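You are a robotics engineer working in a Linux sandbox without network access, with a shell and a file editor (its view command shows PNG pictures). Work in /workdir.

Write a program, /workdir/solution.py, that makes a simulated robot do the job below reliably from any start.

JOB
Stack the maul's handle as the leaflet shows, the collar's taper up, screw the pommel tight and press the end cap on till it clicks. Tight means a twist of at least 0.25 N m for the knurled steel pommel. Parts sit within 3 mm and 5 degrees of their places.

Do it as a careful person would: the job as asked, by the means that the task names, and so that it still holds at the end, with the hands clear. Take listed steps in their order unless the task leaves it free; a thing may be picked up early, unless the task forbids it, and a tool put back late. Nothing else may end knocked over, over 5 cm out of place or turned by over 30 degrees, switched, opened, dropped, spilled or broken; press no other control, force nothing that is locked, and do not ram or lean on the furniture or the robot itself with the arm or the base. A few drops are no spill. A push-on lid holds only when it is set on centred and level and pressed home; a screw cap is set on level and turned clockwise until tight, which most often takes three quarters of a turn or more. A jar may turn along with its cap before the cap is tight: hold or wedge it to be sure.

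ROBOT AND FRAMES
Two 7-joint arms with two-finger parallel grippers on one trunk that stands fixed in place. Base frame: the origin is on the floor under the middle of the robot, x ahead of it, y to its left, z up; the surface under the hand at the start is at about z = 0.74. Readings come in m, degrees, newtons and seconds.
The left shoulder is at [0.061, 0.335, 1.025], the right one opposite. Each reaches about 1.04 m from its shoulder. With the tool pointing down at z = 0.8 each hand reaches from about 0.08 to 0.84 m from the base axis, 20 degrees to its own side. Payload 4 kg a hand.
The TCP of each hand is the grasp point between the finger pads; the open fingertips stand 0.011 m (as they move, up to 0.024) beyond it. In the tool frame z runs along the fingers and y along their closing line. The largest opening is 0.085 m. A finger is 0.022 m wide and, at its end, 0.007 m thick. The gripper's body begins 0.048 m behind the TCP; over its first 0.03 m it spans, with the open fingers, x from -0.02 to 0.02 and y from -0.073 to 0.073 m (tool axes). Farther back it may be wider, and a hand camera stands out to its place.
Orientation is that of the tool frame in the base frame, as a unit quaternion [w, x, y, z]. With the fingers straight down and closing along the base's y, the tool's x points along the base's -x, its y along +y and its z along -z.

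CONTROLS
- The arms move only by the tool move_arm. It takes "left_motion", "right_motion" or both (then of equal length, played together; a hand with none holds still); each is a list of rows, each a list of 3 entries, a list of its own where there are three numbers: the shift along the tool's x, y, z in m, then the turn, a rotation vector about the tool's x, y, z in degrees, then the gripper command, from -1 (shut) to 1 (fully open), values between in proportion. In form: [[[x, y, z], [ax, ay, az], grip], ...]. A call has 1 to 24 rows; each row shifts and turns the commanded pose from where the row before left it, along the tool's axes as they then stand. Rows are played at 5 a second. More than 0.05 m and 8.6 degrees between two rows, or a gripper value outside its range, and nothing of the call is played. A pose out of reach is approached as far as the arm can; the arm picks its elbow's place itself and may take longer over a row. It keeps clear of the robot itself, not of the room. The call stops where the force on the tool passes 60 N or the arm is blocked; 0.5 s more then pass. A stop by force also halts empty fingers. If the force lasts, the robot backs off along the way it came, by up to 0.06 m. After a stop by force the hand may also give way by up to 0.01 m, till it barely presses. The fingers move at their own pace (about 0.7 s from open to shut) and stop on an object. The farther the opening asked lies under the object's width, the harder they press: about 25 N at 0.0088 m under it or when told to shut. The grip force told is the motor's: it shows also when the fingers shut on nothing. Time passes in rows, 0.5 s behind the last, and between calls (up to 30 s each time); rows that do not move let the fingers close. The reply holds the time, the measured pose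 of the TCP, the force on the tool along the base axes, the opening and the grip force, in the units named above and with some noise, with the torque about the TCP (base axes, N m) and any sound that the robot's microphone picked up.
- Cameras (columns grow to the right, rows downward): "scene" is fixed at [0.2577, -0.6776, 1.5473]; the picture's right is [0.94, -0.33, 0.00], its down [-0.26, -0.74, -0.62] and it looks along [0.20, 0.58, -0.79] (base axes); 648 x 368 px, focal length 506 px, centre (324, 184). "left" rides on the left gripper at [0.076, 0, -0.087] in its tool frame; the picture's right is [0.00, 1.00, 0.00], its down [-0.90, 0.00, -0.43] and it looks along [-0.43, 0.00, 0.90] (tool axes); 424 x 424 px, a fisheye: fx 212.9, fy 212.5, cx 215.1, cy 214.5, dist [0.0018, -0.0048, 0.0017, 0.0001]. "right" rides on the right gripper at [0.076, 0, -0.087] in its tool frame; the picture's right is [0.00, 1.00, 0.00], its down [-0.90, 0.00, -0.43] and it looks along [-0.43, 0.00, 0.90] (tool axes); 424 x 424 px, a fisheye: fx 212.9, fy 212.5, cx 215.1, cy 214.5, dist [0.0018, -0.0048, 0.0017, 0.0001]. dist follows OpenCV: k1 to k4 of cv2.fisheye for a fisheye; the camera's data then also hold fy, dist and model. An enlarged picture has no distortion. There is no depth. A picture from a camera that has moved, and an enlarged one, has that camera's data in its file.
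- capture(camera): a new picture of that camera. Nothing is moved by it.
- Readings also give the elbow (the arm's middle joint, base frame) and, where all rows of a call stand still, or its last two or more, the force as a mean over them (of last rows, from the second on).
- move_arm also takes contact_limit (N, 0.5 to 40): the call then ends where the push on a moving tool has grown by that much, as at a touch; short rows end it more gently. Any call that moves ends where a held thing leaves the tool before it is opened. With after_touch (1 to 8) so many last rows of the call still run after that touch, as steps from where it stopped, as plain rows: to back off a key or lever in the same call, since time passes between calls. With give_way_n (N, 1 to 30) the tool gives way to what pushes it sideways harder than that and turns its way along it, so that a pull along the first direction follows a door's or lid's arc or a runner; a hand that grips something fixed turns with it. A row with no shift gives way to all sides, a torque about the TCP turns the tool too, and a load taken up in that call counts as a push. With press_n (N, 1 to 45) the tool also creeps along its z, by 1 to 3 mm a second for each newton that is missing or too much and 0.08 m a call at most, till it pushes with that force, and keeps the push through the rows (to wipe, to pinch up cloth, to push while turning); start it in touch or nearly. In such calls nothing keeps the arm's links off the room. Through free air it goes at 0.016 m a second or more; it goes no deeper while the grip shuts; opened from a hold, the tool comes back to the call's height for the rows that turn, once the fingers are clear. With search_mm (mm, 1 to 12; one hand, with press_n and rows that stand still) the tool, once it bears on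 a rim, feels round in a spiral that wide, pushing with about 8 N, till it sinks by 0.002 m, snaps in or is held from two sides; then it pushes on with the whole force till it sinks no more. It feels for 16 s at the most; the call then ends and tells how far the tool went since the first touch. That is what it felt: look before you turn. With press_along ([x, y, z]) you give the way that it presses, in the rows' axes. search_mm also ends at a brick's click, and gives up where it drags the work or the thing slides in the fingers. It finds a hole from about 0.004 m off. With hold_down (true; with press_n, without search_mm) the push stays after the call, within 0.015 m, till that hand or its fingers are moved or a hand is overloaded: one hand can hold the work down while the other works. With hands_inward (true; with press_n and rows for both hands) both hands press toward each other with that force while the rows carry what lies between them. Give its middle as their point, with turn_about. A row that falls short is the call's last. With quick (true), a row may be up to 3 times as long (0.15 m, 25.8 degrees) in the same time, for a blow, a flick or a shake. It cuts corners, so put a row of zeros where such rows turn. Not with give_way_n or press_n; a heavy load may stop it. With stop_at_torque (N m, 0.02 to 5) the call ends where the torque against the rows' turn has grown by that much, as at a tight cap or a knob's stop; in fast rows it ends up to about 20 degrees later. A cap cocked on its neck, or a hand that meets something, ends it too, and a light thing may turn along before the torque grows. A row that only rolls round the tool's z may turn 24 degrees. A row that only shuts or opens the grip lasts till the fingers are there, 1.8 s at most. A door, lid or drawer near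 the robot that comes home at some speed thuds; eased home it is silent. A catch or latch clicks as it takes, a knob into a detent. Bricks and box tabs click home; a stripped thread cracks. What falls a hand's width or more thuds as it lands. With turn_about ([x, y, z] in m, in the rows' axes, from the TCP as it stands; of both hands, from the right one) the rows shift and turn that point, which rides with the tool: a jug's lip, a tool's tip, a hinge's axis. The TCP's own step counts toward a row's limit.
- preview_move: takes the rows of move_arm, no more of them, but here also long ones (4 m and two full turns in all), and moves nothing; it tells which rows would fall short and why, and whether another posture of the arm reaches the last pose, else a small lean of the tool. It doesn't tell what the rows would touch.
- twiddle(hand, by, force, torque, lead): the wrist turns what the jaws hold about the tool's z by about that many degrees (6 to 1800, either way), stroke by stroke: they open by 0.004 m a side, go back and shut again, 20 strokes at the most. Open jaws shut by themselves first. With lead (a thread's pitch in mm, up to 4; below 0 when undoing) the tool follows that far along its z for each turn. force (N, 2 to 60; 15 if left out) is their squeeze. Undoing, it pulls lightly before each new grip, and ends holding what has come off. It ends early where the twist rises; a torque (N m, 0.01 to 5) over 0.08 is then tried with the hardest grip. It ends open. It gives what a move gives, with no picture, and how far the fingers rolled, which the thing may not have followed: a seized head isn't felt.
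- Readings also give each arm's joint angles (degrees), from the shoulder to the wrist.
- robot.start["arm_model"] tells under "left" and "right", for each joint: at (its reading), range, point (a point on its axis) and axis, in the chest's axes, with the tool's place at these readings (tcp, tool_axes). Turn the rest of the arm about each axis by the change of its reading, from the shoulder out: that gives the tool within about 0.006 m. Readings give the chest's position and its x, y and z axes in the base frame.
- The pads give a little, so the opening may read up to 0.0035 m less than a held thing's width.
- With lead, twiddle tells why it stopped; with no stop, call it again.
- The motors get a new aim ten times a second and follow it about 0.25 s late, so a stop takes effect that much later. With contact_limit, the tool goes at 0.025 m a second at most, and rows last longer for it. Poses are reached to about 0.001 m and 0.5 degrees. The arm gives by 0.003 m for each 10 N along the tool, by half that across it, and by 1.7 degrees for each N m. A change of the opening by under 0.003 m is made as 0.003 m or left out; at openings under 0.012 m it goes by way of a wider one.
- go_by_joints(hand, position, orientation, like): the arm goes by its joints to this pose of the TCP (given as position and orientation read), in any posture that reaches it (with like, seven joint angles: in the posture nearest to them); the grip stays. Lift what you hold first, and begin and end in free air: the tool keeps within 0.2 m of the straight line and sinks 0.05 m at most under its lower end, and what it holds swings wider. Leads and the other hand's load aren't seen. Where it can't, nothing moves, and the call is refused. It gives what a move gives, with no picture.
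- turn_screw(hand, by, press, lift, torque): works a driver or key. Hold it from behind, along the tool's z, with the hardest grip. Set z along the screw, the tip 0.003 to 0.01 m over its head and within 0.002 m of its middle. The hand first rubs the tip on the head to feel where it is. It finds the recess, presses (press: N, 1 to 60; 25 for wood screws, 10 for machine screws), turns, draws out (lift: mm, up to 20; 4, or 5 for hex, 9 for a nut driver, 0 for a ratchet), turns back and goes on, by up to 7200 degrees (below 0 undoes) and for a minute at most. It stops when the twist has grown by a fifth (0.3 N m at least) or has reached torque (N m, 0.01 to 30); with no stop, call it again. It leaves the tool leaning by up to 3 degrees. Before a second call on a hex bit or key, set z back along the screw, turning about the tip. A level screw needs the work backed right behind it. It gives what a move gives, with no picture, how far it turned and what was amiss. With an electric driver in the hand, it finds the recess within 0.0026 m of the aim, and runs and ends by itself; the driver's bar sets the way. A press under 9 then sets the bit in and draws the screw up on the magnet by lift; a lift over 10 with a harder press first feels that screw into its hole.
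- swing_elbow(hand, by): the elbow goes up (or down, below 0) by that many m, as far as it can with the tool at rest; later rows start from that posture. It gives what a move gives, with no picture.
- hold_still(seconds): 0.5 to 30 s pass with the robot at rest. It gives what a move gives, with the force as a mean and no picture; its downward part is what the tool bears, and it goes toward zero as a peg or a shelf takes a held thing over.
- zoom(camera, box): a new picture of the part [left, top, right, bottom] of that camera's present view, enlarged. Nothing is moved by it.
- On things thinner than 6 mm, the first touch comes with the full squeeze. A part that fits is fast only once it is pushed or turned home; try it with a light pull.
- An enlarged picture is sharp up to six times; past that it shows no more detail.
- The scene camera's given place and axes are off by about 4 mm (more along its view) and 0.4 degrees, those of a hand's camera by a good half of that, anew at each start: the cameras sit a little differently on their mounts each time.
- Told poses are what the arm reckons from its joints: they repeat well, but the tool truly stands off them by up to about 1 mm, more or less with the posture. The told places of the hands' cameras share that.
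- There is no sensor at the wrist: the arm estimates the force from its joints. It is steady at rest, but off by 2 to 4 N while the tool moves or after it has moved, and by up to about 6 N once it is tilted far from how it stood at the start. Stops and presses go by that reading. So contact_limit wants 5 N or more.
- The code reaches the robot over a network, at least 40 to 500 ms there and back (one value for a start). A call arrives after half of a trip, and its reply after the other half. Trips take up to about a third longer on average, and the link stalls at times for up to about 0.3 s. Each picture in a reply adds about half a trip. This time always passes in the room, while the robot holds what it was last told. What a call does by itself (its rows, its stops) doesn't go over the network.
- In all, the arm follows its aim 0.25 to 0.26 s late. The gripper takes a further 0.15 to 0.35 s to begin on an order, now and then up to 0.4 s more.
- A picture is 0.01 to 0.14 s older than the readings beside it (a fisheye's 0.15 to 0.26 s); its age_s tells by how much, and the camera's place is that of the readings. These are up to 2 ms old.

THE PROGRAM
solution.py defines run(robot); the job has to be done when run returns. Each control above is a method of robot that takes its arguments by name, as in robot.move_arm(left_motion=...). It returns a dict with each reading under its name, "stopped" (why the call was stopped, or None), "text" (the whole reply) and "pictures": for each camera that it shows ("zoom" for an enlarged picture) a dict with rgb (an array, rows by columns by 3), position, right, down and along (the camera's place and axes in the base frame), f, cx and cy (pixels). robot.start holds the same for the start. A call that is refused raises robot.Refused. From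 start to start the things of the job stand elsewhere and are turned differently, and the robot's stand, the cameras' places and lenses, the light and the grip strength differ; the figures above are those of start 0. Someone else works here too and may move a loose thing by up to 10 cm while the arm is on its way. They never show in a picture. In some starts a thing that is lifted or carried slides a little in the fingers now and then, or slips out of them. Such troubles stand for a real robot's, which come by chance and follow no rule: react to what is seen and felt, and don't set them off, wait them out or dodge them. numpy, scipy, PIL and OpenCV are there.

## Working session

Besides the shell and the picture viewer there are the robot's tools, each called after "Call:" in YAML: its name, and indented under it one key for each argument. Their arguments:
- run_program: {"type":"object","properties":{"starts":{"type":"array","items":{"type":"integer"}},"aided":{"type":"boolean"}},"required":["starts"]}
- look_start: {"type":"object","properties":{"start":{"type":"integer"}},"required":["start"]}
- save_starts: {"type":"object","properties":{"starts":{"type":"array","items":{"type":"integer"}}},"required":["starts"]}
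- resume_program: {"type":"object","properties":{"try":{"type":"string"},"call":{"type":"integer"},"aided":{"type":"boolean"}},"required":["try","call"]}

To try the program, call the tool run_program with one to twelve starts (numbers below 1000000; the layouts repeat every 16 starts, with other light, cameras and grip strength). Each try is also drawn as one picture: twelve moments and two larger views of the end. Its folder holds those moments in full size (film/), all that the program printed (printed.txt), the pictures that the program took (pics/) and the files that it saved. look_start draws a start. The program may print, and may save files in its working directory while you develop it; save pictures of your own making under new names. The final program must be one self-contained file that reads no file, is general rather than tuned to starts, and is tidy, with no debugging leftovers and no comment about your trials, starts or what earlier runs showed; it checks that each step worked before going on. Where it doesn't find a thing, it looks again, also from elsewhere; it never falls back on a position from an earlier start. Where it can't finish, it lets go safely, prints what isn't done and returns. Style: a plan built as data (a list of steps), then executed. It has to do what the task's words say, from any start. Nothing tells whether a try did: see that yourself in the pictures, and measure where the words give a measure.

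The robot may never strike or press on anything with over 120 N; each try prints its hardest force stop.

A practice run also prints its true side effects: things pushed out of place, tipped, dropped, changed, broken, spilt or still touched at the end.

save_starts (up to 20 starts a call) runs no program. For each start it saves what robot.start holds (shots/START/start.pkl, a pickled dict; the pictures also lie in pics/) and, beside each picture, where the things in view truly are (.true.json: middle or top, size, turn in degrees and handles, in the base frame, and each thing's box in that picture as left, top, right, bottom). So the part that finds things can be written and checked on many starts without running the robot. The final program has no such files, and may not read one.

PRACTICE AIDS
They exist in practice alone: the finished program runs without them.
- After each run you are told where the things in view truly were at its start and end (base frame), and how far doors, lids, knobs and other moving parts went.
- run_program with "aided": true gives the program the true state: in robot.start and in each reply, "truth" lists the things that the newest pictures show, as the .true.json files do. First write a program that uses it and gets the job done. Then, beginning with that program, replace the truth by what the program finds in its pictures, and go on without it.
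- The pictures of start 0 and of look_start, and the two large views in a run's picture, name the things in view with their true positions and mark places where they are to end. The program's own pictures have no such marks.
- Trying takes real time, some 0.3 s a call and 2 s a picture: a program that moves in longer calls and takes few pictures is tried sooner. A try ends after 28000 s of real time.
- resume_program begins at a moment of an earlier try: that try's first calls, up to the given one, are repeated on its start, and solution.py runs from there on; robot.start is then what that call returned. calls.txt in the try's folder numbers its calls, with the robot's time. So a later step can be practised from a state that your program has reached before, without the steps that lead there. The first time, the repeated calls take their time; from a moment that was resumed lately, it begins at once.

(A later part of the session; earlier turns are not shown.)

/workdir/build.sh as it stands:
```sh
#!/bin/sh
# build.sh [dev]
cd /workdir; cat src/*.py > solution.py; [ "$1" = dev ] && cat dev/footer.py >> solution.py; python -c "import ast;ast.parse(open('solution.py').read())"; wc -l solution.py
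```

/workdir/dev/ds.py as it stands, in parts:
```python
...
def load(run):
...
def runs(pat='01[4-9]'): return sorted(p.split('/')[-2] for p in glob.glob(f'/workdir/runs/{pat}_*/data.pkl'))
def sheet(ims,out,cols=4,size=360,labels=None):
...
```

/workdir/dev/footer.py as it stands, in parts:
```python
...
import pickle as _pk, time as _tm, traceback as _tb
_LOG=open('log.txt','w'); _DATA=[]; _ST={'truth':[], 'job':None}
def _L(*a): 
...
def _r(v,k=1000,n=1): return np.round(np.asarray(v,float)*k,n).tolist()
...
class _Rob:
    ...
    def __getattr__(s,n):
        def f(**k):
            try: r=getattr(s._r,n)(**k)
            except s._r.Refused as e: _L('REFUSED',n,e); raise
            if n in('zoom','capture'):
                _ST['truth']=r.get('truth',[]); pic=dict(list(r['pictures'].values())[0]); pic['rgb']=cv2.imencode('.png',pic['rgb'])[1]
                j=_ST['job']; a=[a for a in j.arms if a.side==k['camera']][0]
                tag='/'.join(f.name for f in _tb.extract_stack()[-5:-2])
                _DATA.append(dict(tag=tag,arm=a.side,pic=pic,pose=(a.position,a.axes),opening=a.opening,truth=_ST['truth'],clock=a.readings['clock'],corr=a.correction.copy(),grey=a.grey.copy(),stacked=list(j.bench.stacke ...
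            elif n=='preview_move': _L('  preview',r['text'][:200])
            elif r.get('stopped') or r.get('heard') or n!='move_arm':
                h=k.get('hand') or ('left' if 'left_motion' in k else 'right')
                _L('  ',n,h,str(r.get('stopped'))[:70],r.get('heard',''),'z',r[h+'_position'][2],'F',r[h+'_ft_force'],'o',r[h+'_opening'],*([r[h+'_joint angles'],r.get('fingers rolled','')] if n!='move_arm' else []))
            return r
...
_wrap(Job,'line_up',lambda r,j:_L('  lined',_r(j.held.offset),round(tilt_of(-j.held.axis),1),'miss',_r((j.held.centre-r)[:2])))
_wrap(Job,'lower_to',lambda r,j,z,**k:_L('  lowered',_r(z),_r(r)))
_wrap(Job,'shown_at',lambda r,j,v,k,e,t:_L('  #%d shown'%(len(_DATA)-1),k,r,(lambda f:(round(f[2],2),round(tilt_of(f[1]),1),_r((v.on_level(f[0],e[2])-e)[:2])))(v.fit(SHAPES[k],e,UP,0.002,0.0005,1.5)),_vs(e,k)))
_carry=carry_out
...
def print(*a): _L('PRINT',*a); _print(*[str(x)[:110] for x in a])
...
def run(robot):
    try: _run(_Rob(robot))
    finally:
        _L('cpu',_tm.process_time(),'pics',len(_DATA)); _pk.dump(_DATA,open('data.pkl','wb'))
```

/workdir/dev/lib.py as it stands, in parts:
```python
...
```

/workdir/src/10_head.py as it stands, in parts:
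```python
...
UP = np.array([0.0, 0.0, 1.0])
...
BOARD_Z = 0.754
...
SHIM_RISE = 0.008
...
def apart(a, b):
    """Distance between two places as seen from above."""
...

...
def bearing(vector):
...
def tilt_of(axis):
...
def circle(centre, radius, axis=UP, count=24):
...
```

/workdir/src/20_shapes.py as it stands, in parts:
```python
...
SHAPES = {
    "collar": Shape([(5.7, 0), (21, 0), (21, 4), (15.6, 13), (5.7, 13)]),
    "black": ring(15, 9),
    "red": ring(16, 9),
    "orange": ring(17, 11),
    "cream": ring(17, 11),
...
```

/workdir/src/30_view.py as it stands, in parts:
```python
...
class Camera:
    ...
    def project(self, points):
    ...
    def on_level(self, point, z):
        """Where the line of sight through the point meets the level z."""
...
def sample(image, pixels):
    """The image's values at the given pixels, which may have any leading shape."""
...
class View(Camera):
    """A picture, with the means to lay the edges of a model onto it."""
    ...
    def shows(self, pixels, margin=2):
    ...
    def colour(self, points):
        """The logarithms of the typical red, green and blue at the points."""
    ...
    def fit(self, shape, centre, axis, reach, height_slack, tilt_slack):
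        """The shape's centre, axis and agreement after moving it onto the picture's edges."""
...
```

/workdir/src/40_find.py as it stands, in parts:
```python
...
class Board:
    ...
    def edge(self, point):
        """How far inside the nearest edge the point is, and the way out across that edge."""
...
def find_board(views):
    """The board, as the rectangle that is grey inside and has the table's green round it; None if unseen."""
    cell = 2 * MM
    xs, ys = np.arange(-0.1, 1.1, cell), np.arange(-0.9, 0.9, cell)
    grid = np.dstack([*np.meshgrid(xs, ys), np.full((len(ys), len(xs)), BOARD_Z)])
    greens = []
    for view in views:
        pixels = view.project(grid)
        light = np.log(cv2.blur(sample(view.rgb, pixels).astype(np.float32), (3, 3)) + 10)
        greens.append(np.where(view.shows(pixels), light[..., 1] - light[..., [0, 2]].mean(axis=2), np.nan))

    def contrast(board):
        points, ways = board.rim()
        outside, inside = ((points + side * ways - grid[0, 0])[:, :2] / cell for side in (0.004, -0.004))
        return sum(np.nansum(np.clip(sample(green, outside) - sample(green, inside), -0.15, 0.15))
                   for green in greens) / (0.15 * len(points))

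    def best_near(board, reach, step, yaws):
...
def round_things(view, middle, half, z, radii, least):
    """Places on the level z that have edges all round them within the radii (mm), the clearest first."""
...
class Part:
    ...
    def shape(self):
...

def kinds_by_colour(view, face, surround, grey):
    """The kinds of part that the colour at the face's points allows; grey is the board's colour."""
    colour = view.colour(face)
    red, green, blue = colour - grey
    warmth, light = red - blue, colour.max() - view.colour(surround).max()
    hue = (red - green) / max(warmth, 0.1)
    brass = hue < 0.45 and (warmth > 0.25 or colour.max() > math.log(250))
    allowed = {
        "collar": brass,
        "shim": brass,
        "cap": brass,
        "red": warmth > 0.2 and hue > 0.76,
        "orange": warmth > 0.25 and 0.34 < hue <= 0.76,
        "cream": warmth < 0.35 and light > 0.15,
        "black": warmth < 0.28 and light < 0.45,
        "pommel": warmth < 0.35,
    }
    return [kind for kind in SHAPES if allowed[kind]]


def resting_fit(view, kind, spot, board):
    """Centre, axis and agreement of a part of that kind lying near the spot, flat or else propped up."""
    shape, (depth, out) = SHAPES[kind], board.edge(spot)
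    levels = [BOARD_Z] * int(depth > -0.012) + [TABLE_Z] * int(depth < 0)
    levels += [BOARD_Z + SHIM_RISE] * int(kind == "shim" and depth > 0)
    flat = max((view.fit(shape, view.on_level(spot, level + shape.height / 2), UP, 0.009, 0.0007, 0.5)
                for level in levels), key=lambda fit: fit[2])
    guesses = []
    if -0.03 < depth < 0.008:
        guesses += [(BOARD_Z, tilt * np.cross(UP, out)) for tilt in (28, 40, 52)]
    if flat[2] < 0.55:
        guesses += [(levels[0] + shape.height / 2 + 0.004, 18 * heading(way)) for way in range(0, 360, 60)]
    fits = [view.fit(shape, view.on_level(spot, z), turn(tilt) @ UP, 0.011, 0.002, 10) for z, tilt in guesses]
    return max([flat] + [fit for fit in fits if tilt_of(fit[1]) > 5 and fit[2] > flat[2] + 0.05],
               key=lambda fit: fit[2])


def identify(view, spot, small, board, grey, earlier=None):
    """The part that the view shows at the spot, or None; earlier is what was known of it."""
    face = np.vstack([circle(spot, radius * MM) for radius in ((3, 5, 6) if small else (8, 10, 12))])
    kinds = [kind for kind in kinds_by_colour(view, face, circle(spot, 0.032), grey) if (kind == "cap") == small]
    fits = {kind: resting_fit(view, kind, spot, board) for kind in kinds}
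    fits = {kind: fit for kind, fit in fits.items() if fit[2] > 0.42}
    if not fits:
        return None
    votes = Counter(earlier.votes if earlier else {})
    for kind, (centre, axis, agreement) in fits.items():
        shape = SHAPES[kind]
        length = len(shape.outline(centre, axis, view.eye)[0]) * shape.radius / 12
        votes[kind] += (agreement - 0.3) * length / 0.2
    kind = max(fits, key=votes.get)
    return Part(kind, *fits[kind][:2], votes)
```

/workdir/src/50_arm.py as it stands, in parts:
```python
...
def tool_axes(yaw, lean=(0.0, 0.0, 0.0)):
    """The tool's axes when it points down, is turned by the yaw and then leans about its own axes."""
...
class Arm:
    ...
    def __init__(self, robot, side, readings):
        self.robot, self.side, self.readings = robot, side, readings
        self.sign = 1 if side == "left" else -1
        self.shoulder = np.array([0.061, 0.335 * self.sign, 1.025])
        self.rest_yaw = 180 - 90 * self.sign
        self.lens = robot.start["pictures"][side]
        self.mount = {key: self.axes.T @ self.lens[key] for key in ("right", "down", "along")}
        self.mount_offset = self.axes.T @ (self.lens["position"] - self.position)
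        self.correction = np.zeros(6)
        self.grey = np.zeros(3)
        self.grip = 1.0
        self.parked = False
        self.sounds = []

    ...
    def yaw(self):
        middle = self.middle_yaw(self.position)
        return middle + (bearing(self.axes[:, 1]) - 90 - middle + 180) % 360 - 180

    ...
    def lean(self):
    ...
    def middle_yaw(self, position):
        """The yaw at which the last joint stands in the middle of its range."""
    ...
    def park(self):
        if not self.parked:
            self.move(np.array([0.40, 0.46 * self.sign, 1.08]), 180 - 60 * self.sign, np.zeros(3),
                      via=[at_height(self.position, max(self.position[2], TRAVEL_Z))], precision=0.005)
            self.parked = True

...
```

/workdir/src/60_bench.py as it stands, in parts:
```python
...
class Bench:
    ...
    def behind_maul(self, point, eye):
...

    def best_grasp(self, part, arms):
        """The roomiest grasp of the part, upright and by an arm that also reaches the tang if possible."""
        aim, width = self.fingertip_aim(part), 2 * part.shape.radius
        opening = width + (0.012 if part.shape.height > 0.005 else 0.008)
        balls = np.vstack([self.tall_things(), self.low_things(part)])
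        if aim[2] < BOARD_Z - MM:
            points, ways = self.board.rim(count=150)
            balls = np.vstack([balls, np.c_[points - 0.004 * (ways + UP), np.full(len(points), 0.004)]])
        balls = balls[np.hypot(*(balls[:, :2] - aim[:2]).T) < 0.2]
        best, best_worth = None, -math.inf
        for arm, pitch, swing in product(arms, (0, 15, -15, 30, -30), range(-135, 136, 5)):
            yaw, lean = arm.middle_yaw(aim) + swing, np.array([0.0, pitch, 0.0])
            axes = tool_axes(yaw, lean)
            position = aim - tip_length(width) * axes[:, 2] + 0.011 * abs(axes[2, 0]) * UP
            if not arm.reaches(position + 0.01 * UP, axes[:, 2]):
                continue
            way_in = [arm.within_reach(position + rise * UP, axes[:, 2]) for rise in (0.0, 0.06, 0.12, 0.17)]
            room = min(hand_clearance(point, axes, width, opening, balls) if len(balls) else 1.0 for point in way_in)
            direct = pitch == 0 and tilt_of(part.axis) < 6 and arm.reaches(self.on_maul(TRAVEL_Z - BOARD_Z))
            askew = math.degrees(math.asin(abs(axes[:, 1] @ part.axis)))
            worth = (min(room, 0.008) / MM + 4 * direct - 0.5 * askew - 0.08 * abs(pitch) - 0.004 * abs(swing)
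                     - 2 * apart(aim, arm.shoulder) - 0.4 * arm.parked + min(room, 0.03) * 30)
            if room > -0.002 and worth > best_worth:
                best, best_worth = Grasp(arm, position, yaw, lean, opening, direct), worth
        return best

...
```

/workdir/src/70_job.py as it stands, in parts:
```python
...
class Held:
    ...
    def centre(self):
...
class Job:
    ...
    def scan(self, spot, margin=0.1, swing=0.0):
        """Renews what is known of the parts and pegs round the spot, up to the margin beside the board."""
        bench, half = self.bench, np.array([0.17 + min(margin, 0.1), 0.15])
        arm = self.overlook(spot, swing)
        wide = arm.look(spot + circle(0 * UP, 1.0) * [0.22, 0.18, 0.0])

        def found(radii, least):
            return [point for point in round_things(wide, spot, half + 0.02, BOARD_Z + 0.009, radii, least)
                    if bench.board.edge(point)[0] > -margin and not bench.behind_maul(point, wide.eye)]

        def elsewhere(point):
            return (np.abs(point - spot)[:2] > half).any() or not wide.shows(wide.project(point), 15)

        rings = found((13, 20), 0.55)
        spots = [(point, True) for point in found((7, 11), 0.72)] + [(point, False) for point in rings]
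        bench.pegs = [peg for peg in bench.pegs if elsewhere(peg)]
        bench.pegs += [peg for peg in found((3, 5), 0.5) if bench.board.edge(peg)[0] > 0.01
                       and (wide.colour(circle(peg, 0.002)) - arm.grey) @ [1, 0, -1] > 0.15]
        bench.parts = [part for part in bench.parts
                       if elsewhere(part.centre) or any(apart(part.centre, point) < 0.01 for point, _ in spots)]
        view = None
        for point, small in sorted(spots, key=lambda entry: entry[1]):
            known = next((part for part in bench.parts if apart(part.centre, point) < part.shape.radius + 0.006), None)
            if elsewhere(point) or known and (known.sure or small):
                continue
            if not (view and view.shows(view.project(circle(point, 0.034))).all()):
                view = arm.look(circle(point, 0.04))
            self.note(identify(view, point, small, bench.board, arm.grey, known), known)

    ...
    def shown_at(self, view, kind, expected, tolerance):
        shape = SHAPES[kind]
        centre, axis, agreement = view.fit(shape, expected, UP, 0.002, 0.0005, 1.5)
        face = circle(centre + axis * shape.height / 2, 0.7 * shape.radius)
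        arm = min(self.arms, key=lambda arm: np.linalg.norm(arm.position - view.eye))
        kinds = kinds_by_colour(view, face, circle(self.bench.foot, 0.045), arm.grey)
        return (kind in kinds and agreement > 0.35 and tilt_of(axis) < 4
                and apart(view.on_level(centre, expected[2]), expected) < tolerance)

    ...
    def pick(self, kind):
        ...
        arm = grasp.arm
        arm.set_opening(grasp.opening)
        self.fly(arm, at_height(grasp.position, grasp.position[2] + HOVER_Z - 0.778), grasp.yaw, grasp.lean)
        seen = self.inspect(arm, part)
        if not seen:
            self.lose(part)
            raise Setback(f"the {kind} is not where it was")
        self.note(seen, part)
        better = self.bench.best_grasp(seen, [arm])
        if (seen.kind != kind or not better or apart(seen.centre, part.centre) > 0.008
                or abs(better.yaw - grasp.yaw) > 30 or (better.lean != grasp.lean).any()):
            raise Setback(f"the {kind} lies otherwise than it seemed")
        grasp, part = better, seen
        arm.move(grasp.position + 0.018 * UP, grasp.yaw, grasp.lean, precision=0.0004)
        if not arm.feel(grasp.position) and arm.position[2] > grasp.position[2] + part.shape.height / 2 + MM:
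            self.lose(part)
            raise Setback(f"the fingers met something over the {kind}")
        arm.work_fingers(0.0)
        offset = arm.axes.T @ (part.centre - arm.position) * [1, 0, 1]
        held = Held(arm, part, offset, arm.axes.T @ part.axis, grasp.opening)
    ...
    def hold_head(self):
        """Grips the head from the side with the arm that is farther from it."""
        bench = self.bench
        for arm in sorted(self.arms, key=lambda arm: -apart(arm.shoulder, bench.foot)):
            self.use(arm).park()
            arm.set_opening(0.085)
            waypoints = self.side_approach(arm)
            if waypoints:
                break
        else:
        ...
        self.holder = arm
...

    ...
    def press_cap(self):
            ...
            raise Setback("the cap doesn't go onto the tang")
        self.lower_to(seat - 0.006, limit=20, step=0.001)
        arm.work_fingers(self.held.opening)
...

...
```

```bash
cd /workdir; python - <<'E'
import re
def sub(f,a,b,n=1):
    s=open('src/'+f).read(); assert s.count(a)>=1,(f,a); open('src/'+f,'w').write(s.replace(a,b) if n==0 else s.replace(a,b,n))
sub('40_find.py','''def resting_fit(view, kind, spot, board):''','''def resting_fit(view, kind, spot, board, grey):''')
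sub('40_find.py','''    levels += [BOARD_Z + SHIM_RISE] * int(kind == "shim" and depth > 0)
    flat = max((view.fit(shape, view.on_level(spot, level + shape.height / 2), UP, 0.009, 0.0007, 0.5)
                for level in levels), key=lambda fit: fit[2])
''','''    flat = max((view.fit(shape, view.on_level(spot, level + shape.height / 2), UP, 0.009, 0.0007, 0.5)
                for level in levels), key=lambda fit: fit[2])
    if kind == "shim" and warmth_of(view.colour(circle(flat[0], 0.002)) - grey) > 0.2:
        return view.fit(shape, view.on_level(flat[0], BOARD_Z + SHIM_RISE + shape.height / 2), UP, 0.002, 0.0007, 0.5)
''')
sub('40_find.py','''def kinds_by_colour''','''def warmth_of(colour):
    return colour[0] - colour[2]


def greenness_of(colour):
    return colour[..., 1] - (colour[..., 0] + colour[..., 2]) / 2


def kinds_by_colour''')
sub('40_find.py',"resting_fit(view, kind, spot, board) for","resting_fit(view, kind, spot, board, grey) for")
sub('40_find.py',"light[..., 1] - light[..., [0, 2]].mean(axis=2)","greenness_of(light)")
sub('70_job.py',"(wide.colour(circle(peg, 0.002)) - arm.grey) @ [1, 0, -1] > 0.15","warmth_of(wide.colour(circle(peg, 0.002)) - arm.grey) > 0.15")
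sub('70_job.py','''        def found(radii, least):
            return [point for point in round_things(wide, spot, half + 0.02, BOARD_Z + 0.009, radii, least)
                    if bench.board.edge(point)[0] > -margin and not bench.behind_maul(point, wide.eye)]
''','''        def on_bench(point):
            depth = bench.board.edge(point)[0]
            return depth > -0.025 or depth > -margin and greenness_of(wide.colour(circle(point, 0.026)) - arm.grey) > 0.12

        def found(radii, least):
            return [point for point in round_things(wide, spot, half + 0.02, BOARD_Z + 0.009, radii, least)
                    if on_bench(point) and not bench.behind_maul(point, wide.eye)]
''')
sub('70_job.py',"view.fit(shape, expected, UP, 0.002, 0.0005, 1.5)","view.fit(shape, expected, UP, 0.002, 0.0005, 0.2)")
sub('70_job.py','''        return (kind in kinds and agreement > 0.35 and tilt_of(axis) < 4
                and apart(view.on_level(centre, expected[2]), expected) < tolerance)''','''        return kind in kinds and agreement > 0.35 and apart(view.on_level(centre, expected[2]), expected) < tolerance''')
sub('70_job.py','''        better = self.bench.best_grasp(seen, [arm])
        if (seen.kind != kind or not better or apart(seen.centre, part.centre) > 0.008
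                or abs(better.yaw - grasp.yaw) > 30 or (better.lean != grasp.lean).any()):
''','''        better = self.bench.best_grasp(seen, [arm], like=grasp)
        if seen.kind != kind or not better or apart(seen.centre, part.centre) > 0.012:
''')
sub('60_bench.py',"def best_grasp(self, part, arms):","def best_grasp(self, part, arms, like=None):")
sub('60_bench.py','''        """The roomiest grasp of the part, upright and by an arm that also reaches the tang if possible."""''','''        """The roomiest grasp of the part, upright and by an arm that also reaches the tang if possible.

        With like, only grasps near that one are weighed."""''')
sub('60_bench.py','''            axes = tool_axes(yaw, lean)
            position = aim''','''            if like and (pitch != like.lean[1] or abs(yaw - like.yaw) > 18):
                continue
            axes = tool_axes(yaw, lean)
            position = aim''')
sub('60_bench.py',"if room > -0.002 and worth > best_worth:","if room > -0.002 and askew < 15 and worth > best_worth:")
E
sed -i 's/v.fit(SHAPES\[k\],e,UP,0.002,0.0005,1.5)/v.fit(SHAPES[k],e,UP,0.002,0.0005,0.2)/' dev/footer.py; ./build.sh dev
```

```text
1450 solution.py
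```

Call:
run_program:
  starts: [0,6]
  aided: true

```text
start 0: the program ran to its end; ended at 617 s after 352 calls; force stops 0; side effects: none; picture: runs/018_start0/film.png
truly, at the start (base frame, m): maul head middle [0.428, -0.022, 0.851], turned 64.0 degrees; brass collar middle [0.429, -0.369, 0.76], turned -45.0 degrees; black leather washer middle [0.622, 0.133, 0.758], turned -175.0 degrees; red leather washer middle [0.393, -0.14, 0.758], turned 50.0 degrees; brass shim middle [0.485, -0.286, 0.763], turned -88.0 degrees; orange leather washer middle [0.626, 0.045, 0.759], turned -133.0 degrees; cream leather washer middle [0.489, -0.225, 0.759], turned -2.0 degrees; orange leather washer middle [0.624, -0.336, 0.759], turned 98.0 degrees; cream leather washer middle [0.428, 0.185, 0.759], turned -107.0 degrees; brass shim middle [0.475, 0.084, 0.763], turned -88.0 degrees; red leather washer middle [0.362, 0.067, 0.758], turned 116.0 degrees; black leather washer middle [0.598, -0.072, 0.758], turned -1.0 degrees; knurled steel pommel middle [0.507, 0.016, 0.76], turned -67.0 degrees; brass end cap middle [0.475, -0.095, 0.76], turned 115.0 degrees; maul board middle [0.509, -0.055, 0.753], turned -88.0 degrees
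truly, at the end (base frame, m): maul head middle [0.431, -0.022, 0.851], turned 64.0 degrees; brass collar middle [0.431, -0.023, 0.832], turned -37.0 degrees; black leather washer middle [0.431, -0.022, 0.92], turned -179.0 degrees; red leather washer middle [0.431, -0.022, 0.911], turned 48.0 degrees; brass shim middle [0.431, -0.022, 0.905], turned -89.0 degrees; orange leather washer middle [0.431, -0.022, 0.865], turned -112.0 degrees; cream leather washer middle [0.431, -0.022, 0.898], turned 4.0 degrees; orange leather washer middle [0.431, -0.022, 0.887], turned 98.0 degrees; cream leather washer middle [0.431, -0.022, 0.876], turned -107.0 degrees; brass shim middle [0.431, -0.022, 0.858], turned -98.0 degrees; red leather washer middle [0.431, -0.022, 0.852], turned 122.0 degrees; black leather washer middle [0.431, -0.022, 0.843], turned 3.0 degrees; knurled steel pommel middle [0.431, -0.022, 0.931], turned -127.0 degrees; brass end cap middle [0.431, -0.022, 0.946], turned 115.0 degrees; yellow duster middle [0.662, 0.459, 0.763], its own corners [[0.771, 0.485, 0.742], [0.677, 0.469, 0.74], [0.585, 0.368, 0.741], [0.682, 0.488, 0.802]], 20% lying open
stack part 1 (collar): the right arm was stopped: stopped in row 1 (right hand): the held thing left the tool;
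The maul is assembled.

start 6: the program ran to its end; ended at 681 s after 356 calls; force stops 0; side effects: none; picture: runs/018_start6/film.png
truly, at the start (base frame, m): maul head middle [0.284, -0.054, 0.851], turned -101.0 degrees; brass collar middle [0.544, -0.181, 0.76], turned 174.0 degrees; black leather washer middle [0.62, 0.398, 0.758], turned 33.0 degrees; red leather washer middle [0.37, -0.026, 0.758], turned 8.0 degrees; brass shim middle [0.421, -0.138, 0.763], turned -91.0 degrees; orange leather washer middle [0.509, 0.029, 0.759], turned -10.0 degrees; cream leather washer middle [0.502, 0.088, 0.759], turned 147.0 degrees; orange leather washer middle [0.467, -0.235, 0.759], turned 2.0 degrees; cream leather washer middle [0.408, 0.344, 0.759], turned 88.0 degrees; brass shim middle [0.429, 0.232, 0.763], turned -91.0 degrees; red leather washer middle [0.466, 0.178, 0.758], turned 35.0 degrees; black leather washer middle [0.611, -0.163, 0.758], turned -97.0 degrees; knurled steel pommel middle [0.337, 0.355, 0.76], turned -115.0 degrees; brass end cap middle [0.407, 0.094, 0.76], turned 180.0 degrees; maul board middle [0.456, 0.092, 0.753], turned -91.0 degrees; maul leaflet middle [0.812, 0.095, 0.873], turned -86.0 degrees
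truly, at the end (base frame, m): maul head middle [0.306, -0.072, 0.851], turned -100.0 degrees; brass collar middle [0.306, -0.072, 0.832], turned 178.0 degrees; black leather washer middle [0.306, -0.072, 0.92], turned 33.0 degrees; red leather washer middle [0.306, -0.072, 0.852], turned 31.0 degrees; brass shim middle [0.306, -0.072, 0.858], turned -89.0 degrees; orange leather washer middle [0.306, -0.072, 0.865], turned -18.0 degrees; cream leather washer middle [0.306, -0.072, 0.876], turned 153.0 degrees; orange leather washer middle [0.306, -0.072, 0.887], turned 6.0 degrees; cream leather washer middle [0.306, -0.072, 0.898], turned 92.0 degrees; brass shim middle [0.306, -0.072, 0.905], turned -93.0 degrees; red leather washer middle [0.306, -0.072, 0.911], turned 35.0 degrees; black leather washer middle [0.306, -0.072, 0.843], turned -89.0 degrees; knurled steel pommel middle [0.306, -0.072, 0.931], turned -146.0 degrees; brass end cap middle [0.306, -0.072, 0.946], turned 176.0 degrees; yellow duster middle [0.612, 0.609, 0.763], its own corners [[0.721, 0.635, 0.742], [0.627, 0.619, 0.74], [0.535, 0.518, 0.741], [0.632, 0.638, 0.802]], 20% lying open
stack part 7 (orange): the orange is not where it was
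The maul is assembled.
```

```bash
cd /workdir; cp -r src src_v1; f=runs/018_start0/log.txt; sed -n '/STEP stack part 1 /,/STEP stack part 2 /p' $f | cut -c1-170; sed -n '/STEP set the pommel/,$p' $f | cut -c1-230; grep -h -E "shown|lined|picked" $f | cut -c1-130
```

```text
  78.0 STEP stack part 1 (collar)
  78.0   choose collar [427.5, -368.2, 760.4] right 215 0.0 True
  82.7   #32 id ('collar', 0, {'collar': 1.41, 'shim': 0.29})  [424.0, -369.0] true brass collar err [0.5, 1.3, 0.2] tilt 0
  88.5    move_arm right stopped in row 1 (right hand): the held thing left the tool; the comma  z 0.8118 F [0.1, -0.7, -0.9] o 0.0314
  89.5 PRINT stack part 1 (collar): the right arm was stopped: stopped in row 1 (right hand): the held thing left the tool; the commanded pose is now the measured one
  93.5   #34 id ('collar', 1, {'collar': 0.98, 'shim': 0.43})  [428.0, -367.0] true brass collar err [-1.7, 0.8, 0.6] tilt 0
  93.5   choose collar [427.3, -368.2, 760.6] right 95 0.0 True
 102.4   #35 id ('collar', 0, {'collar': 1.58, 'shim': 0.68, 'cream': 0.15, 'pommel': 0.21})  [427.0, -366.0] true brass collar err [-1.7, 0.7, 0.4] tilt 0
 109.2   picked collar 0.0416 [-0.2, 0.0, 17.6]
 113.5   #36 maul 0.68 tilt 0.2 [427.4, -22.2, 850.7] true maul head err [-0.6, -0.2, -0.3] tilt 0
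 113.5   #36 maul 0.68 tilt 0.2 [427.4, -22.2, 850.7] true maul head err [-0.6, -0.2, -0.3] tilt 0
 114.6   lined [-0.3, 0.0, 17.6] 0.5 miss [-0.1, 0.0]
 116.3   lowered 931.0 930.8
 119.1   lowered 878.9 879.6
 119.1   #37 maul 0.46 tilt 0.2 [427.3, -23.0, 850.6] true maul head err [-0.7, -1.0, -0.4] tilt 0
 121.9   #38 maul 0.64 tilt 0.1 [427.5, -22.8, 850.9] true maul head err [-0.5, 0.2, -0.1] tilt 0
 121.9   #38 shown collar True (0.73, 0.2, [-0.5, 0.8]) true brass collar err [-0.6, -0.7, 0.5] tilt 0
 121.9 STEP stack part 2 (black)
 366.5 STEP set the pommel on
 366.5   choose pommel [507.4, 15.6, 760.8] left 169 0.0 True
 370.9   #79 id ('pommel', 0, {'collar': 0.25, 'cream': 0.12, 'shim': 0.11, 'pommel': 1.06})  [507.0, 16.0] true knurled steel pommel err [0.5, -1.1, 0.7] tilt 0
 377.5   picked pommel 0.0363 [-0.2, 0.0, 18.0]
 379.9   #80 maul 0.57 tilt 0.1 [428.6, -22.1, 850.4] true maul head err [0.6, -0.1, -0.6] tilt 0
 379.9   #80 maul 0.57 tilt 0.1 [428.6, -22.1, 850.4] true maul head err [0.6, -0.1, -0.6] tilt 0
 382.5   lined [-0.7, -0.0, 18.7] 0.6 miss [-0.5, 0.1]
 384.8   lowered 929.7 928.9
 384.8   #81 maul 0.52 tilt 0.1 [428.8, -21.6, 850.4] true maul head err [0.8, 0.4, -0.6] tilt 0
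 387.4   #82 maul 0.6 tilt 0.1 [428.5, -22.0, 850.5] true maul head err [0.5, -0.0, -0.5] tilt 0
 387.4   #82 shown pommel True (0.63, 0.1, [0.7, -0.3]) true knurled steel pommel err [0.5, -0.1, 1.2] tilt 0
 387.4 STEP screw the pommel tight
 390.9   preview every row is in reach
 399.2   #83 maul 0.54 tilt 0.3 [429.4, -23.1, 850.7] true maul head err [1.4, -1.1, -0.3] tilt 0
 408.6   #84 maul 0.61 tilt 0.1 [430.0, -23.1, 850.6] true maul head err [-1.0, -0.1, -0.4] tilt 0
 412.5    twiddle right None  z 0.9538 F [0.3, 0.0, -1.6] o 0.0545 [68.7, 32.0, 45.7, 89.4, -23.6, 67.8, -157.6] 720.0
 465.0    twiddle right None  z 0.9529 F [0.1, 0.3, -1.4] o 0.0545 [68.9, 32.5, 45.7, 88.8, -23.3, 68.3, -158.0] 720.0
 527.0    twiddle right the twist at the wrist rose to the torque asked for  z 0.9531 F [0.0, 0.0, -1.4] o 0.0545 [54.9, 28.5, 22.5, 88.1, -10.5, 65.3, -44.3] 43.0
 551.4    twiddle right the twist at the wrist rose to the torque asked for  z 0.9531 F [0.1, -0.3, -1.4] o 0.0545 [56.2, 28.9, 24.5, 87.9, -11.4, 65.8, -53.5] 1.0
 575.4    go_by_joints left None  z 1.0999 F [0.9, 0.0, 0.0] o 0.0851 [1.7, 6.6, -3.1, 89.5, 0.2, 83.8, 55.1] 
 583.5   #85 maul 0.64 tilt 0.1 [429.6, -22.8, 851.0] true maul head err [-1.4, -0.8, -0.0] tilt 0
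 583.5   #85 shown pommel True (0.71, 0.0, [0.2, 0.2]) true knurled steel pommel err [-1.5, -0.9, 0.5] tilt 0
 583.5 STEP press the cap on
 583.5   choose cap [475.3, -94.8, 760.4] right 160 0.0 True
 587.8   #86 id ('cap', 0, {'cap': 0.43}) small [478.0, -96.0] true brass end cap err [0.7, 0.2, 0.3] tilt 0
 593.7   picked cap 0.0182 [0.4, -0.0, 18.9]
 596.0   #87 maul 0.55 tilt 0.1 [430.0, -21.9, 850.6] true maul head err [-1.0, 0.1, -0.4] tilt 0
 596.0   #87 maul 0.55 tilt 0.1 [430.0, -21.9, 850.6] true maul head err [-1.0, 0.1, -0.4] tilt 0
 598.8   lined [-0.9, -0.0, 19.7] 1.7 miss [-0.3, -0.4]
 600.6   lowered 940.5 940.5
 602.5   lowered 933.5 939.0
 607.5    move_arm right None snap z 0.976 F [-1.6, -2.9, 16.2] o 0.0
 612.5 STEP take the hands away
 616.6 PRINT The maul is assembled.
 616.6 cpu 15.789028647 pics 88
 109.2   picked collar 0.0416 [-0.2, 0.0, 17.6]
 114.6   lined [-0.3, 0.0, 17.6] 0.5 miss [-0.1, 0.0]
 121.9   #38 shown collar True (0.73, 0.2, [-0.5, 0.8]) true brass collar err [-0.6, -0.7, 0.5] tilt 0
 134.1   picked black 0.03 [0.1, 0.0, 21.1]
 141.0   lined [-0.7, -0.0, 22.1] 1.3 miss [0.5, 0.3]
 148.3   #42 shown black True (0.64, 0.0, [-0.2, 0.3]) true black err [-0.1, -0.5, 0.5] tilt 0
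 158.5   picked red 0.0317 [0.0, -0.0, 21.5]
 163.4   lined [-0.4, -0.0, 22.1] 2.4 miss [0.1, -0.4]
 170.7   #46 shown red True (0.66, 0.0, [-0.1, 0.8]) true red err [-0.3, -0.3, 0.5] tilt 0
 179.3   picked shim 0.0323 [0.2, 0.0, 18.5]
 185.2   lined [-1.9, -0.0, 18.9] 0.9 miss [0.1, 0.1]
 192.3   #50 shown shim True (0.7, 0.1, [-0.4, 0.2]) true brass shim err [-0.5, -0.3, 0.5] tilt 0
 202.0   picked orange 0.0337 [-0.2, 0.0, 20.9]
 208.3   lined [-1.8, -0.0, 21.9] 2.2 miss [-0.1, 0.0]
 215.8   #54 shown orange True (0.63, 0.0, [-0.5, 0.4]) true orange err [-0.6, -0.1, 0.5] tilt 0
 230.7   picked cream 0.0337 [-0.0, -0.0, 19.9]
 236.8   lined [-0.8, -0.0, 21.2] 2.1 miss [-0.2, 0.0]
 244.5   #58 shown cream True (0.64, 0.0, [0.4, -0.3]) true cream err [0.7, 0.7, 0.5] tilt 0
 258.6   picked orange 0.0337 [0.1, 0.0, 19.0]
 265.6   lined [-1.2, -0.0, 21.4] 1.8 miss [0.2, 0.4]
 272.8   #62 shown orange True (0.69, 0.1, [-0.3, 0.3]) true orange err [-0.4, -0.2, 0.5] tilt 0
 283.3   picked cream 0.0327 [-0.0, -0.0, 20.5]
 290.4   lined [-1.9, -0.0, 21.6] 1.5 miss [0.4, 0.1]
 297.0   #66 shown cream True (0.75, 0.1, [0.0, 0.2]) true cream err [-0.5, -0.2, 0.5] tilt 0
 307.0   picked shim 0.0327 [0.4, 0.0, 19.2]
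 313.7   lined [-1.0, 0.0, 20.7] 1.4 miss [0.3, 0.4]
 319.4   #70 shown shim True (0.69, 0.1, [0.6, -0.3]) true brass shim err [-0.7, 0.5, 0.5] tilt 0
 328.2   picked red 0.0317 [0.1, 0.0, 21.5]
 333.5   lined [-0.9, -0.0, 22.7] 1.4 miss [0.2, 0.6]
 339.4   #74 shown red True (0.61, 0.1, [0.8, 0.7]) true red err [-0.5, -0.3, 0.5] tilt 0
 353.5   picked black 0.029 [0.3, 0.0, 20.9]
 360.8   lined [-1.4, -0.0, 22.2] 1.8 miss [-0.1, 0.0]
 366.5   #78 shown black True (0.67, 0.1, [-0.0, 0.1]) true black err [0.5, -0.3, 0.5] tilt 0
 377.5   picked pommel 0.0363 [-0.2, 0.0, 18.0]
 382.5   lined [-0.7, -0.0, 18.7] 0.6 miss [-0.5, 0.1]
 387.4   #82 shown pommel True (0.63, 0.1, [0.7, -0.3]) true knurled steel pommel err [0.5, -0.1, 1.2] tilt 0
 583.5   #85 shown pommel True (0.71, 0.0, [0.2, 0.2]) true knurled steel pommel err [-1.5, -0.9, 0.5] tilt 0
 593.7   picked cap 0.0182 [0.4, -0.0, 18.9]
 598.8   lined [-0.9, -0.0, 19.7] 1.7 miss [-0.3, -0.4]
```

View /workdir/runs/018_start6/film.png

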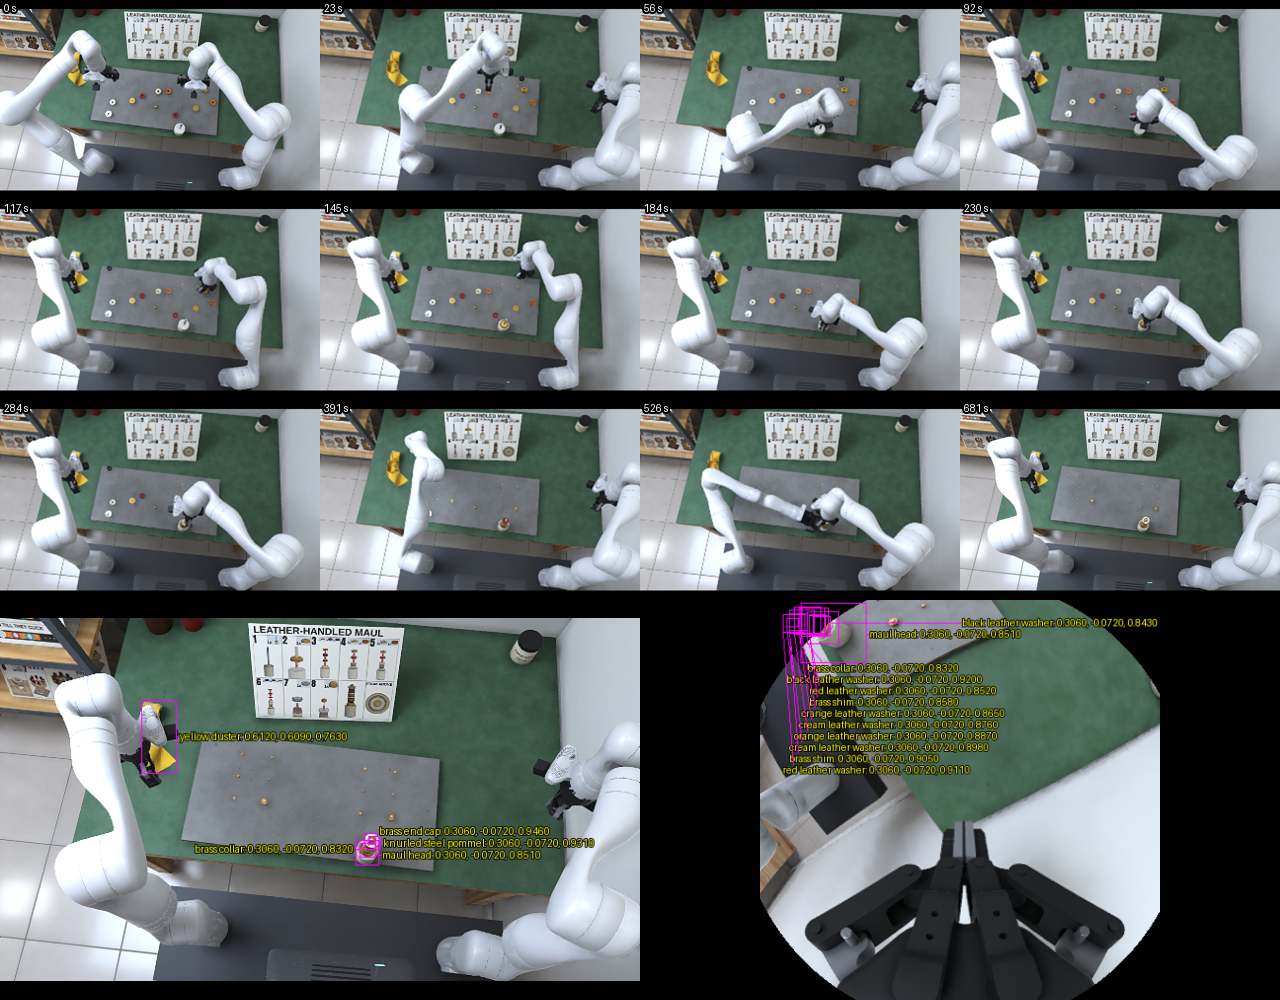

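```bash
cd /workdir; sed -n '/STEP screw/,$p' runs/018_start6/log.txt | grep -v maul | cut -c1-200; sed -n '/STEP stand/,/STEP stack part 1/p' runs/018_start6/log.txt | cut -c1-200; cd dev; cat > t15.py <<'E'
from lib import *
ims=[]
for s in (6,12,13):
    S=pickle.load(open(f'/workdir/shots/{s}/start.pkl','rb')); v=View(S['pictures']['scene'])
    xs,ys=np.arange(-0.1,1.3,0.003),np.arange(1.0,-1.2,-0.003)
    g=np.dstack([*np.meshgrid(xs[::-1],ys,indexing='ij'),np.full((len(xs),len(ys)),0.74)])
    px=v.project(g); im=sample(v.rgb,px)*v.shows(px)[...,None].astype(np.uint8); im=np.ascontiguousarray(im)
    for y in np.arange(-1.1,1.0,0.1): 
        u=int((1.0-y)/0.003); cv2.line(im,(u,0),(u,20),(255,255,0)); cv2.putText(im,'%d'%round(y*10),(u-6,32),0,0.35,(255,255,0))
    ims.append(im)
sheet(ims,'a.png',3,640)
E
python t15.py
```

```text
 436.6 STEP screw the pommel tight
 440.8   preview every row is in reach
 463.8    twiddle right None  z 0.9533 F [1.4, 0.7, -0.1] o 0.0541 [31.6, 14.3, -18.2, 109.3, 5.7, 57.7, -5.0] 720.0
 526.0    twiddle right None  z 0.9517 F [1.1, 0.1, -1.6] o 0.0541 [30.2, 14.4, -20.1, 109.7, 6.4, 57.2, -6.2] 720.0
 588.6    twiddle right the twist at the wrist rose to the torque asked for  z 0.9517 F [-0.3, 0.4, -1.1] o 0.0541 [32.5, 14.3, -17.1, 109.6, 5.3, 57.3, -21.6] 2.0
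 601.6    twiddle right the twist at the wrist rose to the torque asked for  z 0.9519 F [-0.5, 0.6, -1.2] o 0.0541 [33.6, 14.2, -15.3, 109.6, 4.4, 57.4, -30.9] 2.0
 626.4    go_by_joints left None  z 1.0992 F [-0.1, -0.9, -0.1] o 0.0851 [4.4, 6.7, -0.4, 89.5, 0.2, 83.9, 55.5] 
 640.3   #89 shown pommel True (0.67, 0.1, [0.3, 0.4]) true knurled steel pommel err [0.6, 1.0, 0.5] tilt 0
 640.3 STEP press the cap on
 640.3   choose cap [406.4, 93.8, 760.4] right 231 0.0 True
 644.5   #90 id ('cap', 0, {'cap': 0.42}) small [409.0, 97.0] true brass end cap err [1.0, 1.0, 0.1] tilt 0
 651.8   picked cap 0.0176 [-0.4, 0.0, 19.8]
 659.0   lined [-1.3, -0.0, 20.8] 2.7 miss [0.2, -0.3]
 661.0   lowered 940.5 939.7
 663.1   lowered 933.5 938.4
 669.9    move_arm right None snap z 0.976 F [-2.3, -2.5, 19.0] o 0.0
 675.1 STEP take the hands away
 680.6 cpu 15.565015846 pics 92
  85.9 STEP stand the maul safely
  92.2   #33 maul 0.65 tilt 0.1 [284.5, -52.7, 850.9] true maul head err [0.5, 1.3, -0.1] tilt 0
 105.3   #34 maul 0.65 tilt 0.1 [308.2, -72.1, 850.5] true maul head err [0.2, 0.9, -0.5] tilt 0
 105.3 STEP stack part 1 (collar)
```

View /workdir/v/a.png

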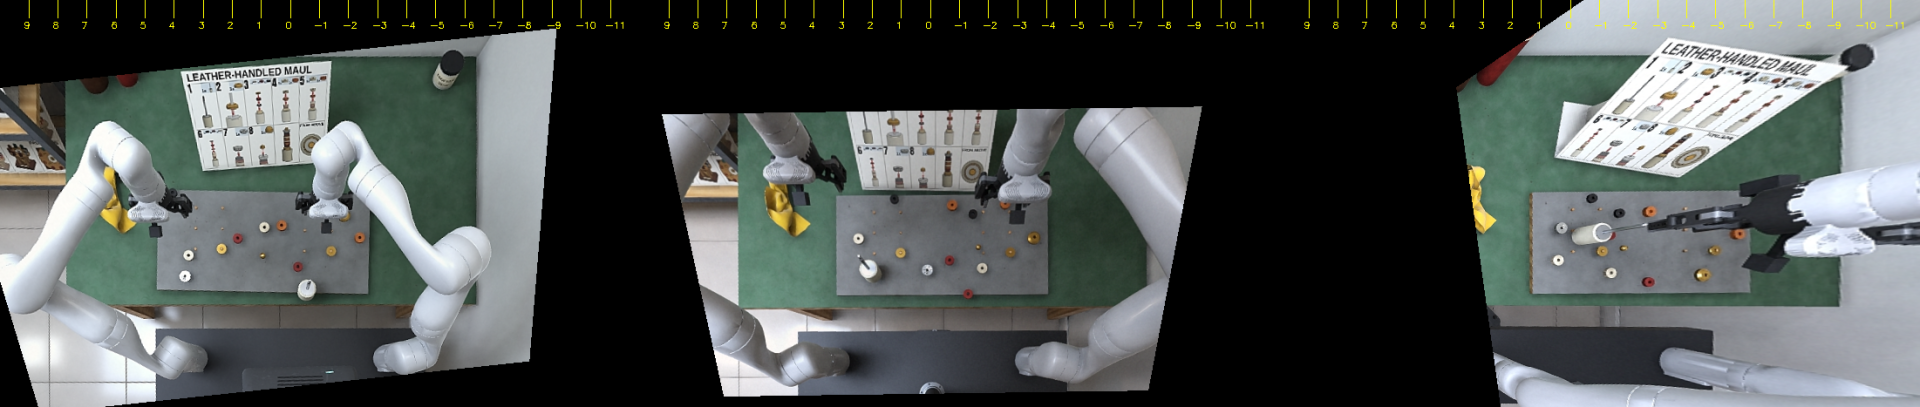

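```bash
cd /workdir; python - <<'E'
def sub(f,a,b,n=1):
    s=open('src/'+f).read(); assert s.count(a)>=1,(f,a); open('src/'+f,'w').write(s.replace(a,b) if n==0 else s.replace(a,b,n))
sub('50_arm.py','''        middle = self.middle_yaw(self.position)
        return middle + (bearing(self.axes[:, 1]) - 90 - middle + 180) % 360 - 180''','''        rough = self.middle_yaw(self.position) - self.sign * self.readings[self.side + "_joint angles"][6]
        return rough + (bearing(self.axes[:, 1]) - 90 - rough + 180) % 360 - 180''')
sub('50_arm.py','0.46 * self.sign','0.43 * self.sign')
sub('70_job.py','''        """Grips the head from the side with the arm that is farther from it."""
        bench = self.bench
        for arm in sorted(self.arms, key=lambda arm: -apart(arm.shoulder, bench.foot)):''','''        """Grips the head from the side; by choice with the left arm, whose elbow has no wall beside it."""
        bench = self.bench
        for arm in self.arms if bench.foot[1] < 0.09 else self.arms[::-1]:''')
sub('70_job.py','seat - 0.006, limit=20','seat - 0.009, limit=20')
s=open('dev/footer.py').read()
s=s.replace("            if n in('zoom','capture'):","            if 'right_elbow' in r: _ST['ey']=(min(_ST['ey'][0],r['right_elbow'][1]),max(_ST['ey'][1],r['left_elbow'][1]))\n            if n in('zoom','capture'):").replace("'job':None}","'job':None,'ey':(0,0)}").replace("_L('cpu',","_L('elbows',_ST['ey'],'board',_r(_ST['job'].bench.board.centre[:2]),'cpu',").replace("_L('  lowered',_r(z),_r(r))","_L('  lowered',_r(z),_r(r),j.held.arm.readings[j.held.arm.side+'_ft_force'])")
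open('dev/footer.py','w').write(s)
E
./build.sh dev; cat > dev/t16.py <<'E'
from lib import *
import sys
ALL=[d for r in runs(sys.argv[1]) for d in load(r)]
for k in SHAPES:
  for mode in('inspect','line_up','scan'):
    E=[]
    for d in ALL:
        if mode not in d['tag'].split('/')[-2:] or d['pic']['f']<400: continue
        v=View(d['pic'],d['corr'])
        if mode=='line_up':
            if d['held'][0]!=k: continue
            ts=[t for t in d['truth'] if k in t['name'] and t['centre'][2]>0.96]
        else: ts=[t for t in d['truth'] if k in t['name'] and t['centre'][2]<0.77 and t['tilt']==0 and v.shows(v.project(circle(np.array(t['centre']),.025))).all()]
        for t in ts:
            c0=np.array(t['centre'])
            if mode!='line_up': c0[2]=(0.762 if k=='shim' else .754)+SHAPES[k].height/2
            c,a,s=v.fit(SHAPES[k],c0,UP,0.004,0.005,5); R=d['pose'][1]
            E.append(np.r_[R.T@(c-c0)*1000,np.degrees(R.T@a)[:2],s,t['tilt']])
    if E: print('%-7s %-8s'%(k,mode),len(E),np.median(E,0).round(2),np.std(E,0).round(1)[:5])
E
cd dev; python t16.py 018
```

```text
1451 solution.py
collar  inspect  3 [ 0.42  0.34  0.44 -0.19  0.13  0.61  0.  ] [0.8 1.  0.5 0.1 0.1]
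collar  line_up  2 [-0.03  0.09  0.77 -0.39  0.12  0.56  1.  ] [0.9 0.9 0.3 0.3 0.6]
collar  scan     3 [ 0.48 -1.69  2.79  1.96  0.42  0.85  0.  ] [0.2 1.8 2.  0.8 4. ]
black   inspect  4 [-0.31 -0.72  0.93 -1.55 -1.56  0.77  0.  ] [0.9 0.5 0.9 1.4 1.1]
black   line_up  4 [-1.44 -0.5   2.54  1.42  0.71  0.7   0.  ] [0.6 0.4 0.9 1.3 0.6]
black   scan     4 [-0.3   0.79 -4.36 -4.11  3.71  0.72  0.  ] [ 0.7  1.8  3.1  2.5 12. ]
red     inspect  4 [-0.93 -0.12  2.15  1.12 -0.    0.81  0.  ] [0.9 0.3 0.8 1.6 0.3]
red     line_up  4 [-1.18 -0.28  1.82  0.1  -0.92  0.75  0.  ] [0.6 0.4 1.2 1.8 0.7]
red     scan     5 [-1.    1.07  3.61  0.64  0.28  0.83  0.  ] [0.6 1.6 0.8 1.9 4.7]
orange  inspect  4 [ 0.    0.    2.33  1.16 -0.27  0.82  0.  ] [0.6 1.1 1.3 0.2 0.1]
orange  line_up  4 [-1.49 -0.08  3.22  2.1  -0.65  0.72  0.  ] [0.8 0.7 0.4 0.2 0.3]
orange  scan     5 [-0.49  0.78  7.33  5.56 -2.73  0.89  0.  ] [ 1.5  1.7  1.7  5.4 10.1]
cream   inspect  4 [-0.02  0.42  1.89  0.89  0.    0.87  0.  ] [0.8 0.6 0.6 0.2 0.2]
cream   line_up  4 [-0.92 -0.44  2.53  0.67 -0.14  0.69  0.  ] [0.3 0.2 0.8 1.4 1.1]
cream   scan     4 [ 0.15  0.49  3.7  -1.29 -1.93  0.94  0.  ] [1.7 1.5 1.8 8.5 6.4]
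shim    inspect  4 [ 0.02 -0.26  1.22  0.18  0.72  0.77  0.  ] [0.8 0.5 0.5 0.2 0.4]
shim    line_up  4 [-1.49 -0.4   2.35  0.68 -0.48  0.77  1.  ] [0.6 0.1 0.1 2.8 0.5]
shim    scan     4 [-0.28  0.51  6.96  0.25 -0.59  0.94  0.  ] [2.  1.  0.4 2.7 0.6]
pommel  inspect  2 [ 0.14  0.42 -0.17  0.24 -0.05  0.76  0.  ] [0.6 0.5 0.2 0.2 0.2]
pommel  line_up  2 [-0.53  0.04  0.21  0.7   0.09  0.64  0.  ] [0.2 0.3 0.6 0.  0. ]
pommel  scan     2 [-0.37  1.63  0.98  1.91 -5.16  0.94  0.  ] [0.6 2.1 3.2 0.6 6. ]
cap     inspect  2 [ 0.64 -0.16  1.04  0.47 -0.06  0.77  0.  ] [0.3 0.3 0.5 0.2 0.2]
cap     line_up  2 [-0.53  0.42  2.03  2.02 -0.39  0.7   1.  ] [0.6 0.  0.3 0.4 0.4]
cap     scan     2 [ 0.38  0.29  1.58 -6.59 -2.96  0.77  0.  ] [0.2 0.3 1.7 3.  1.4]
```

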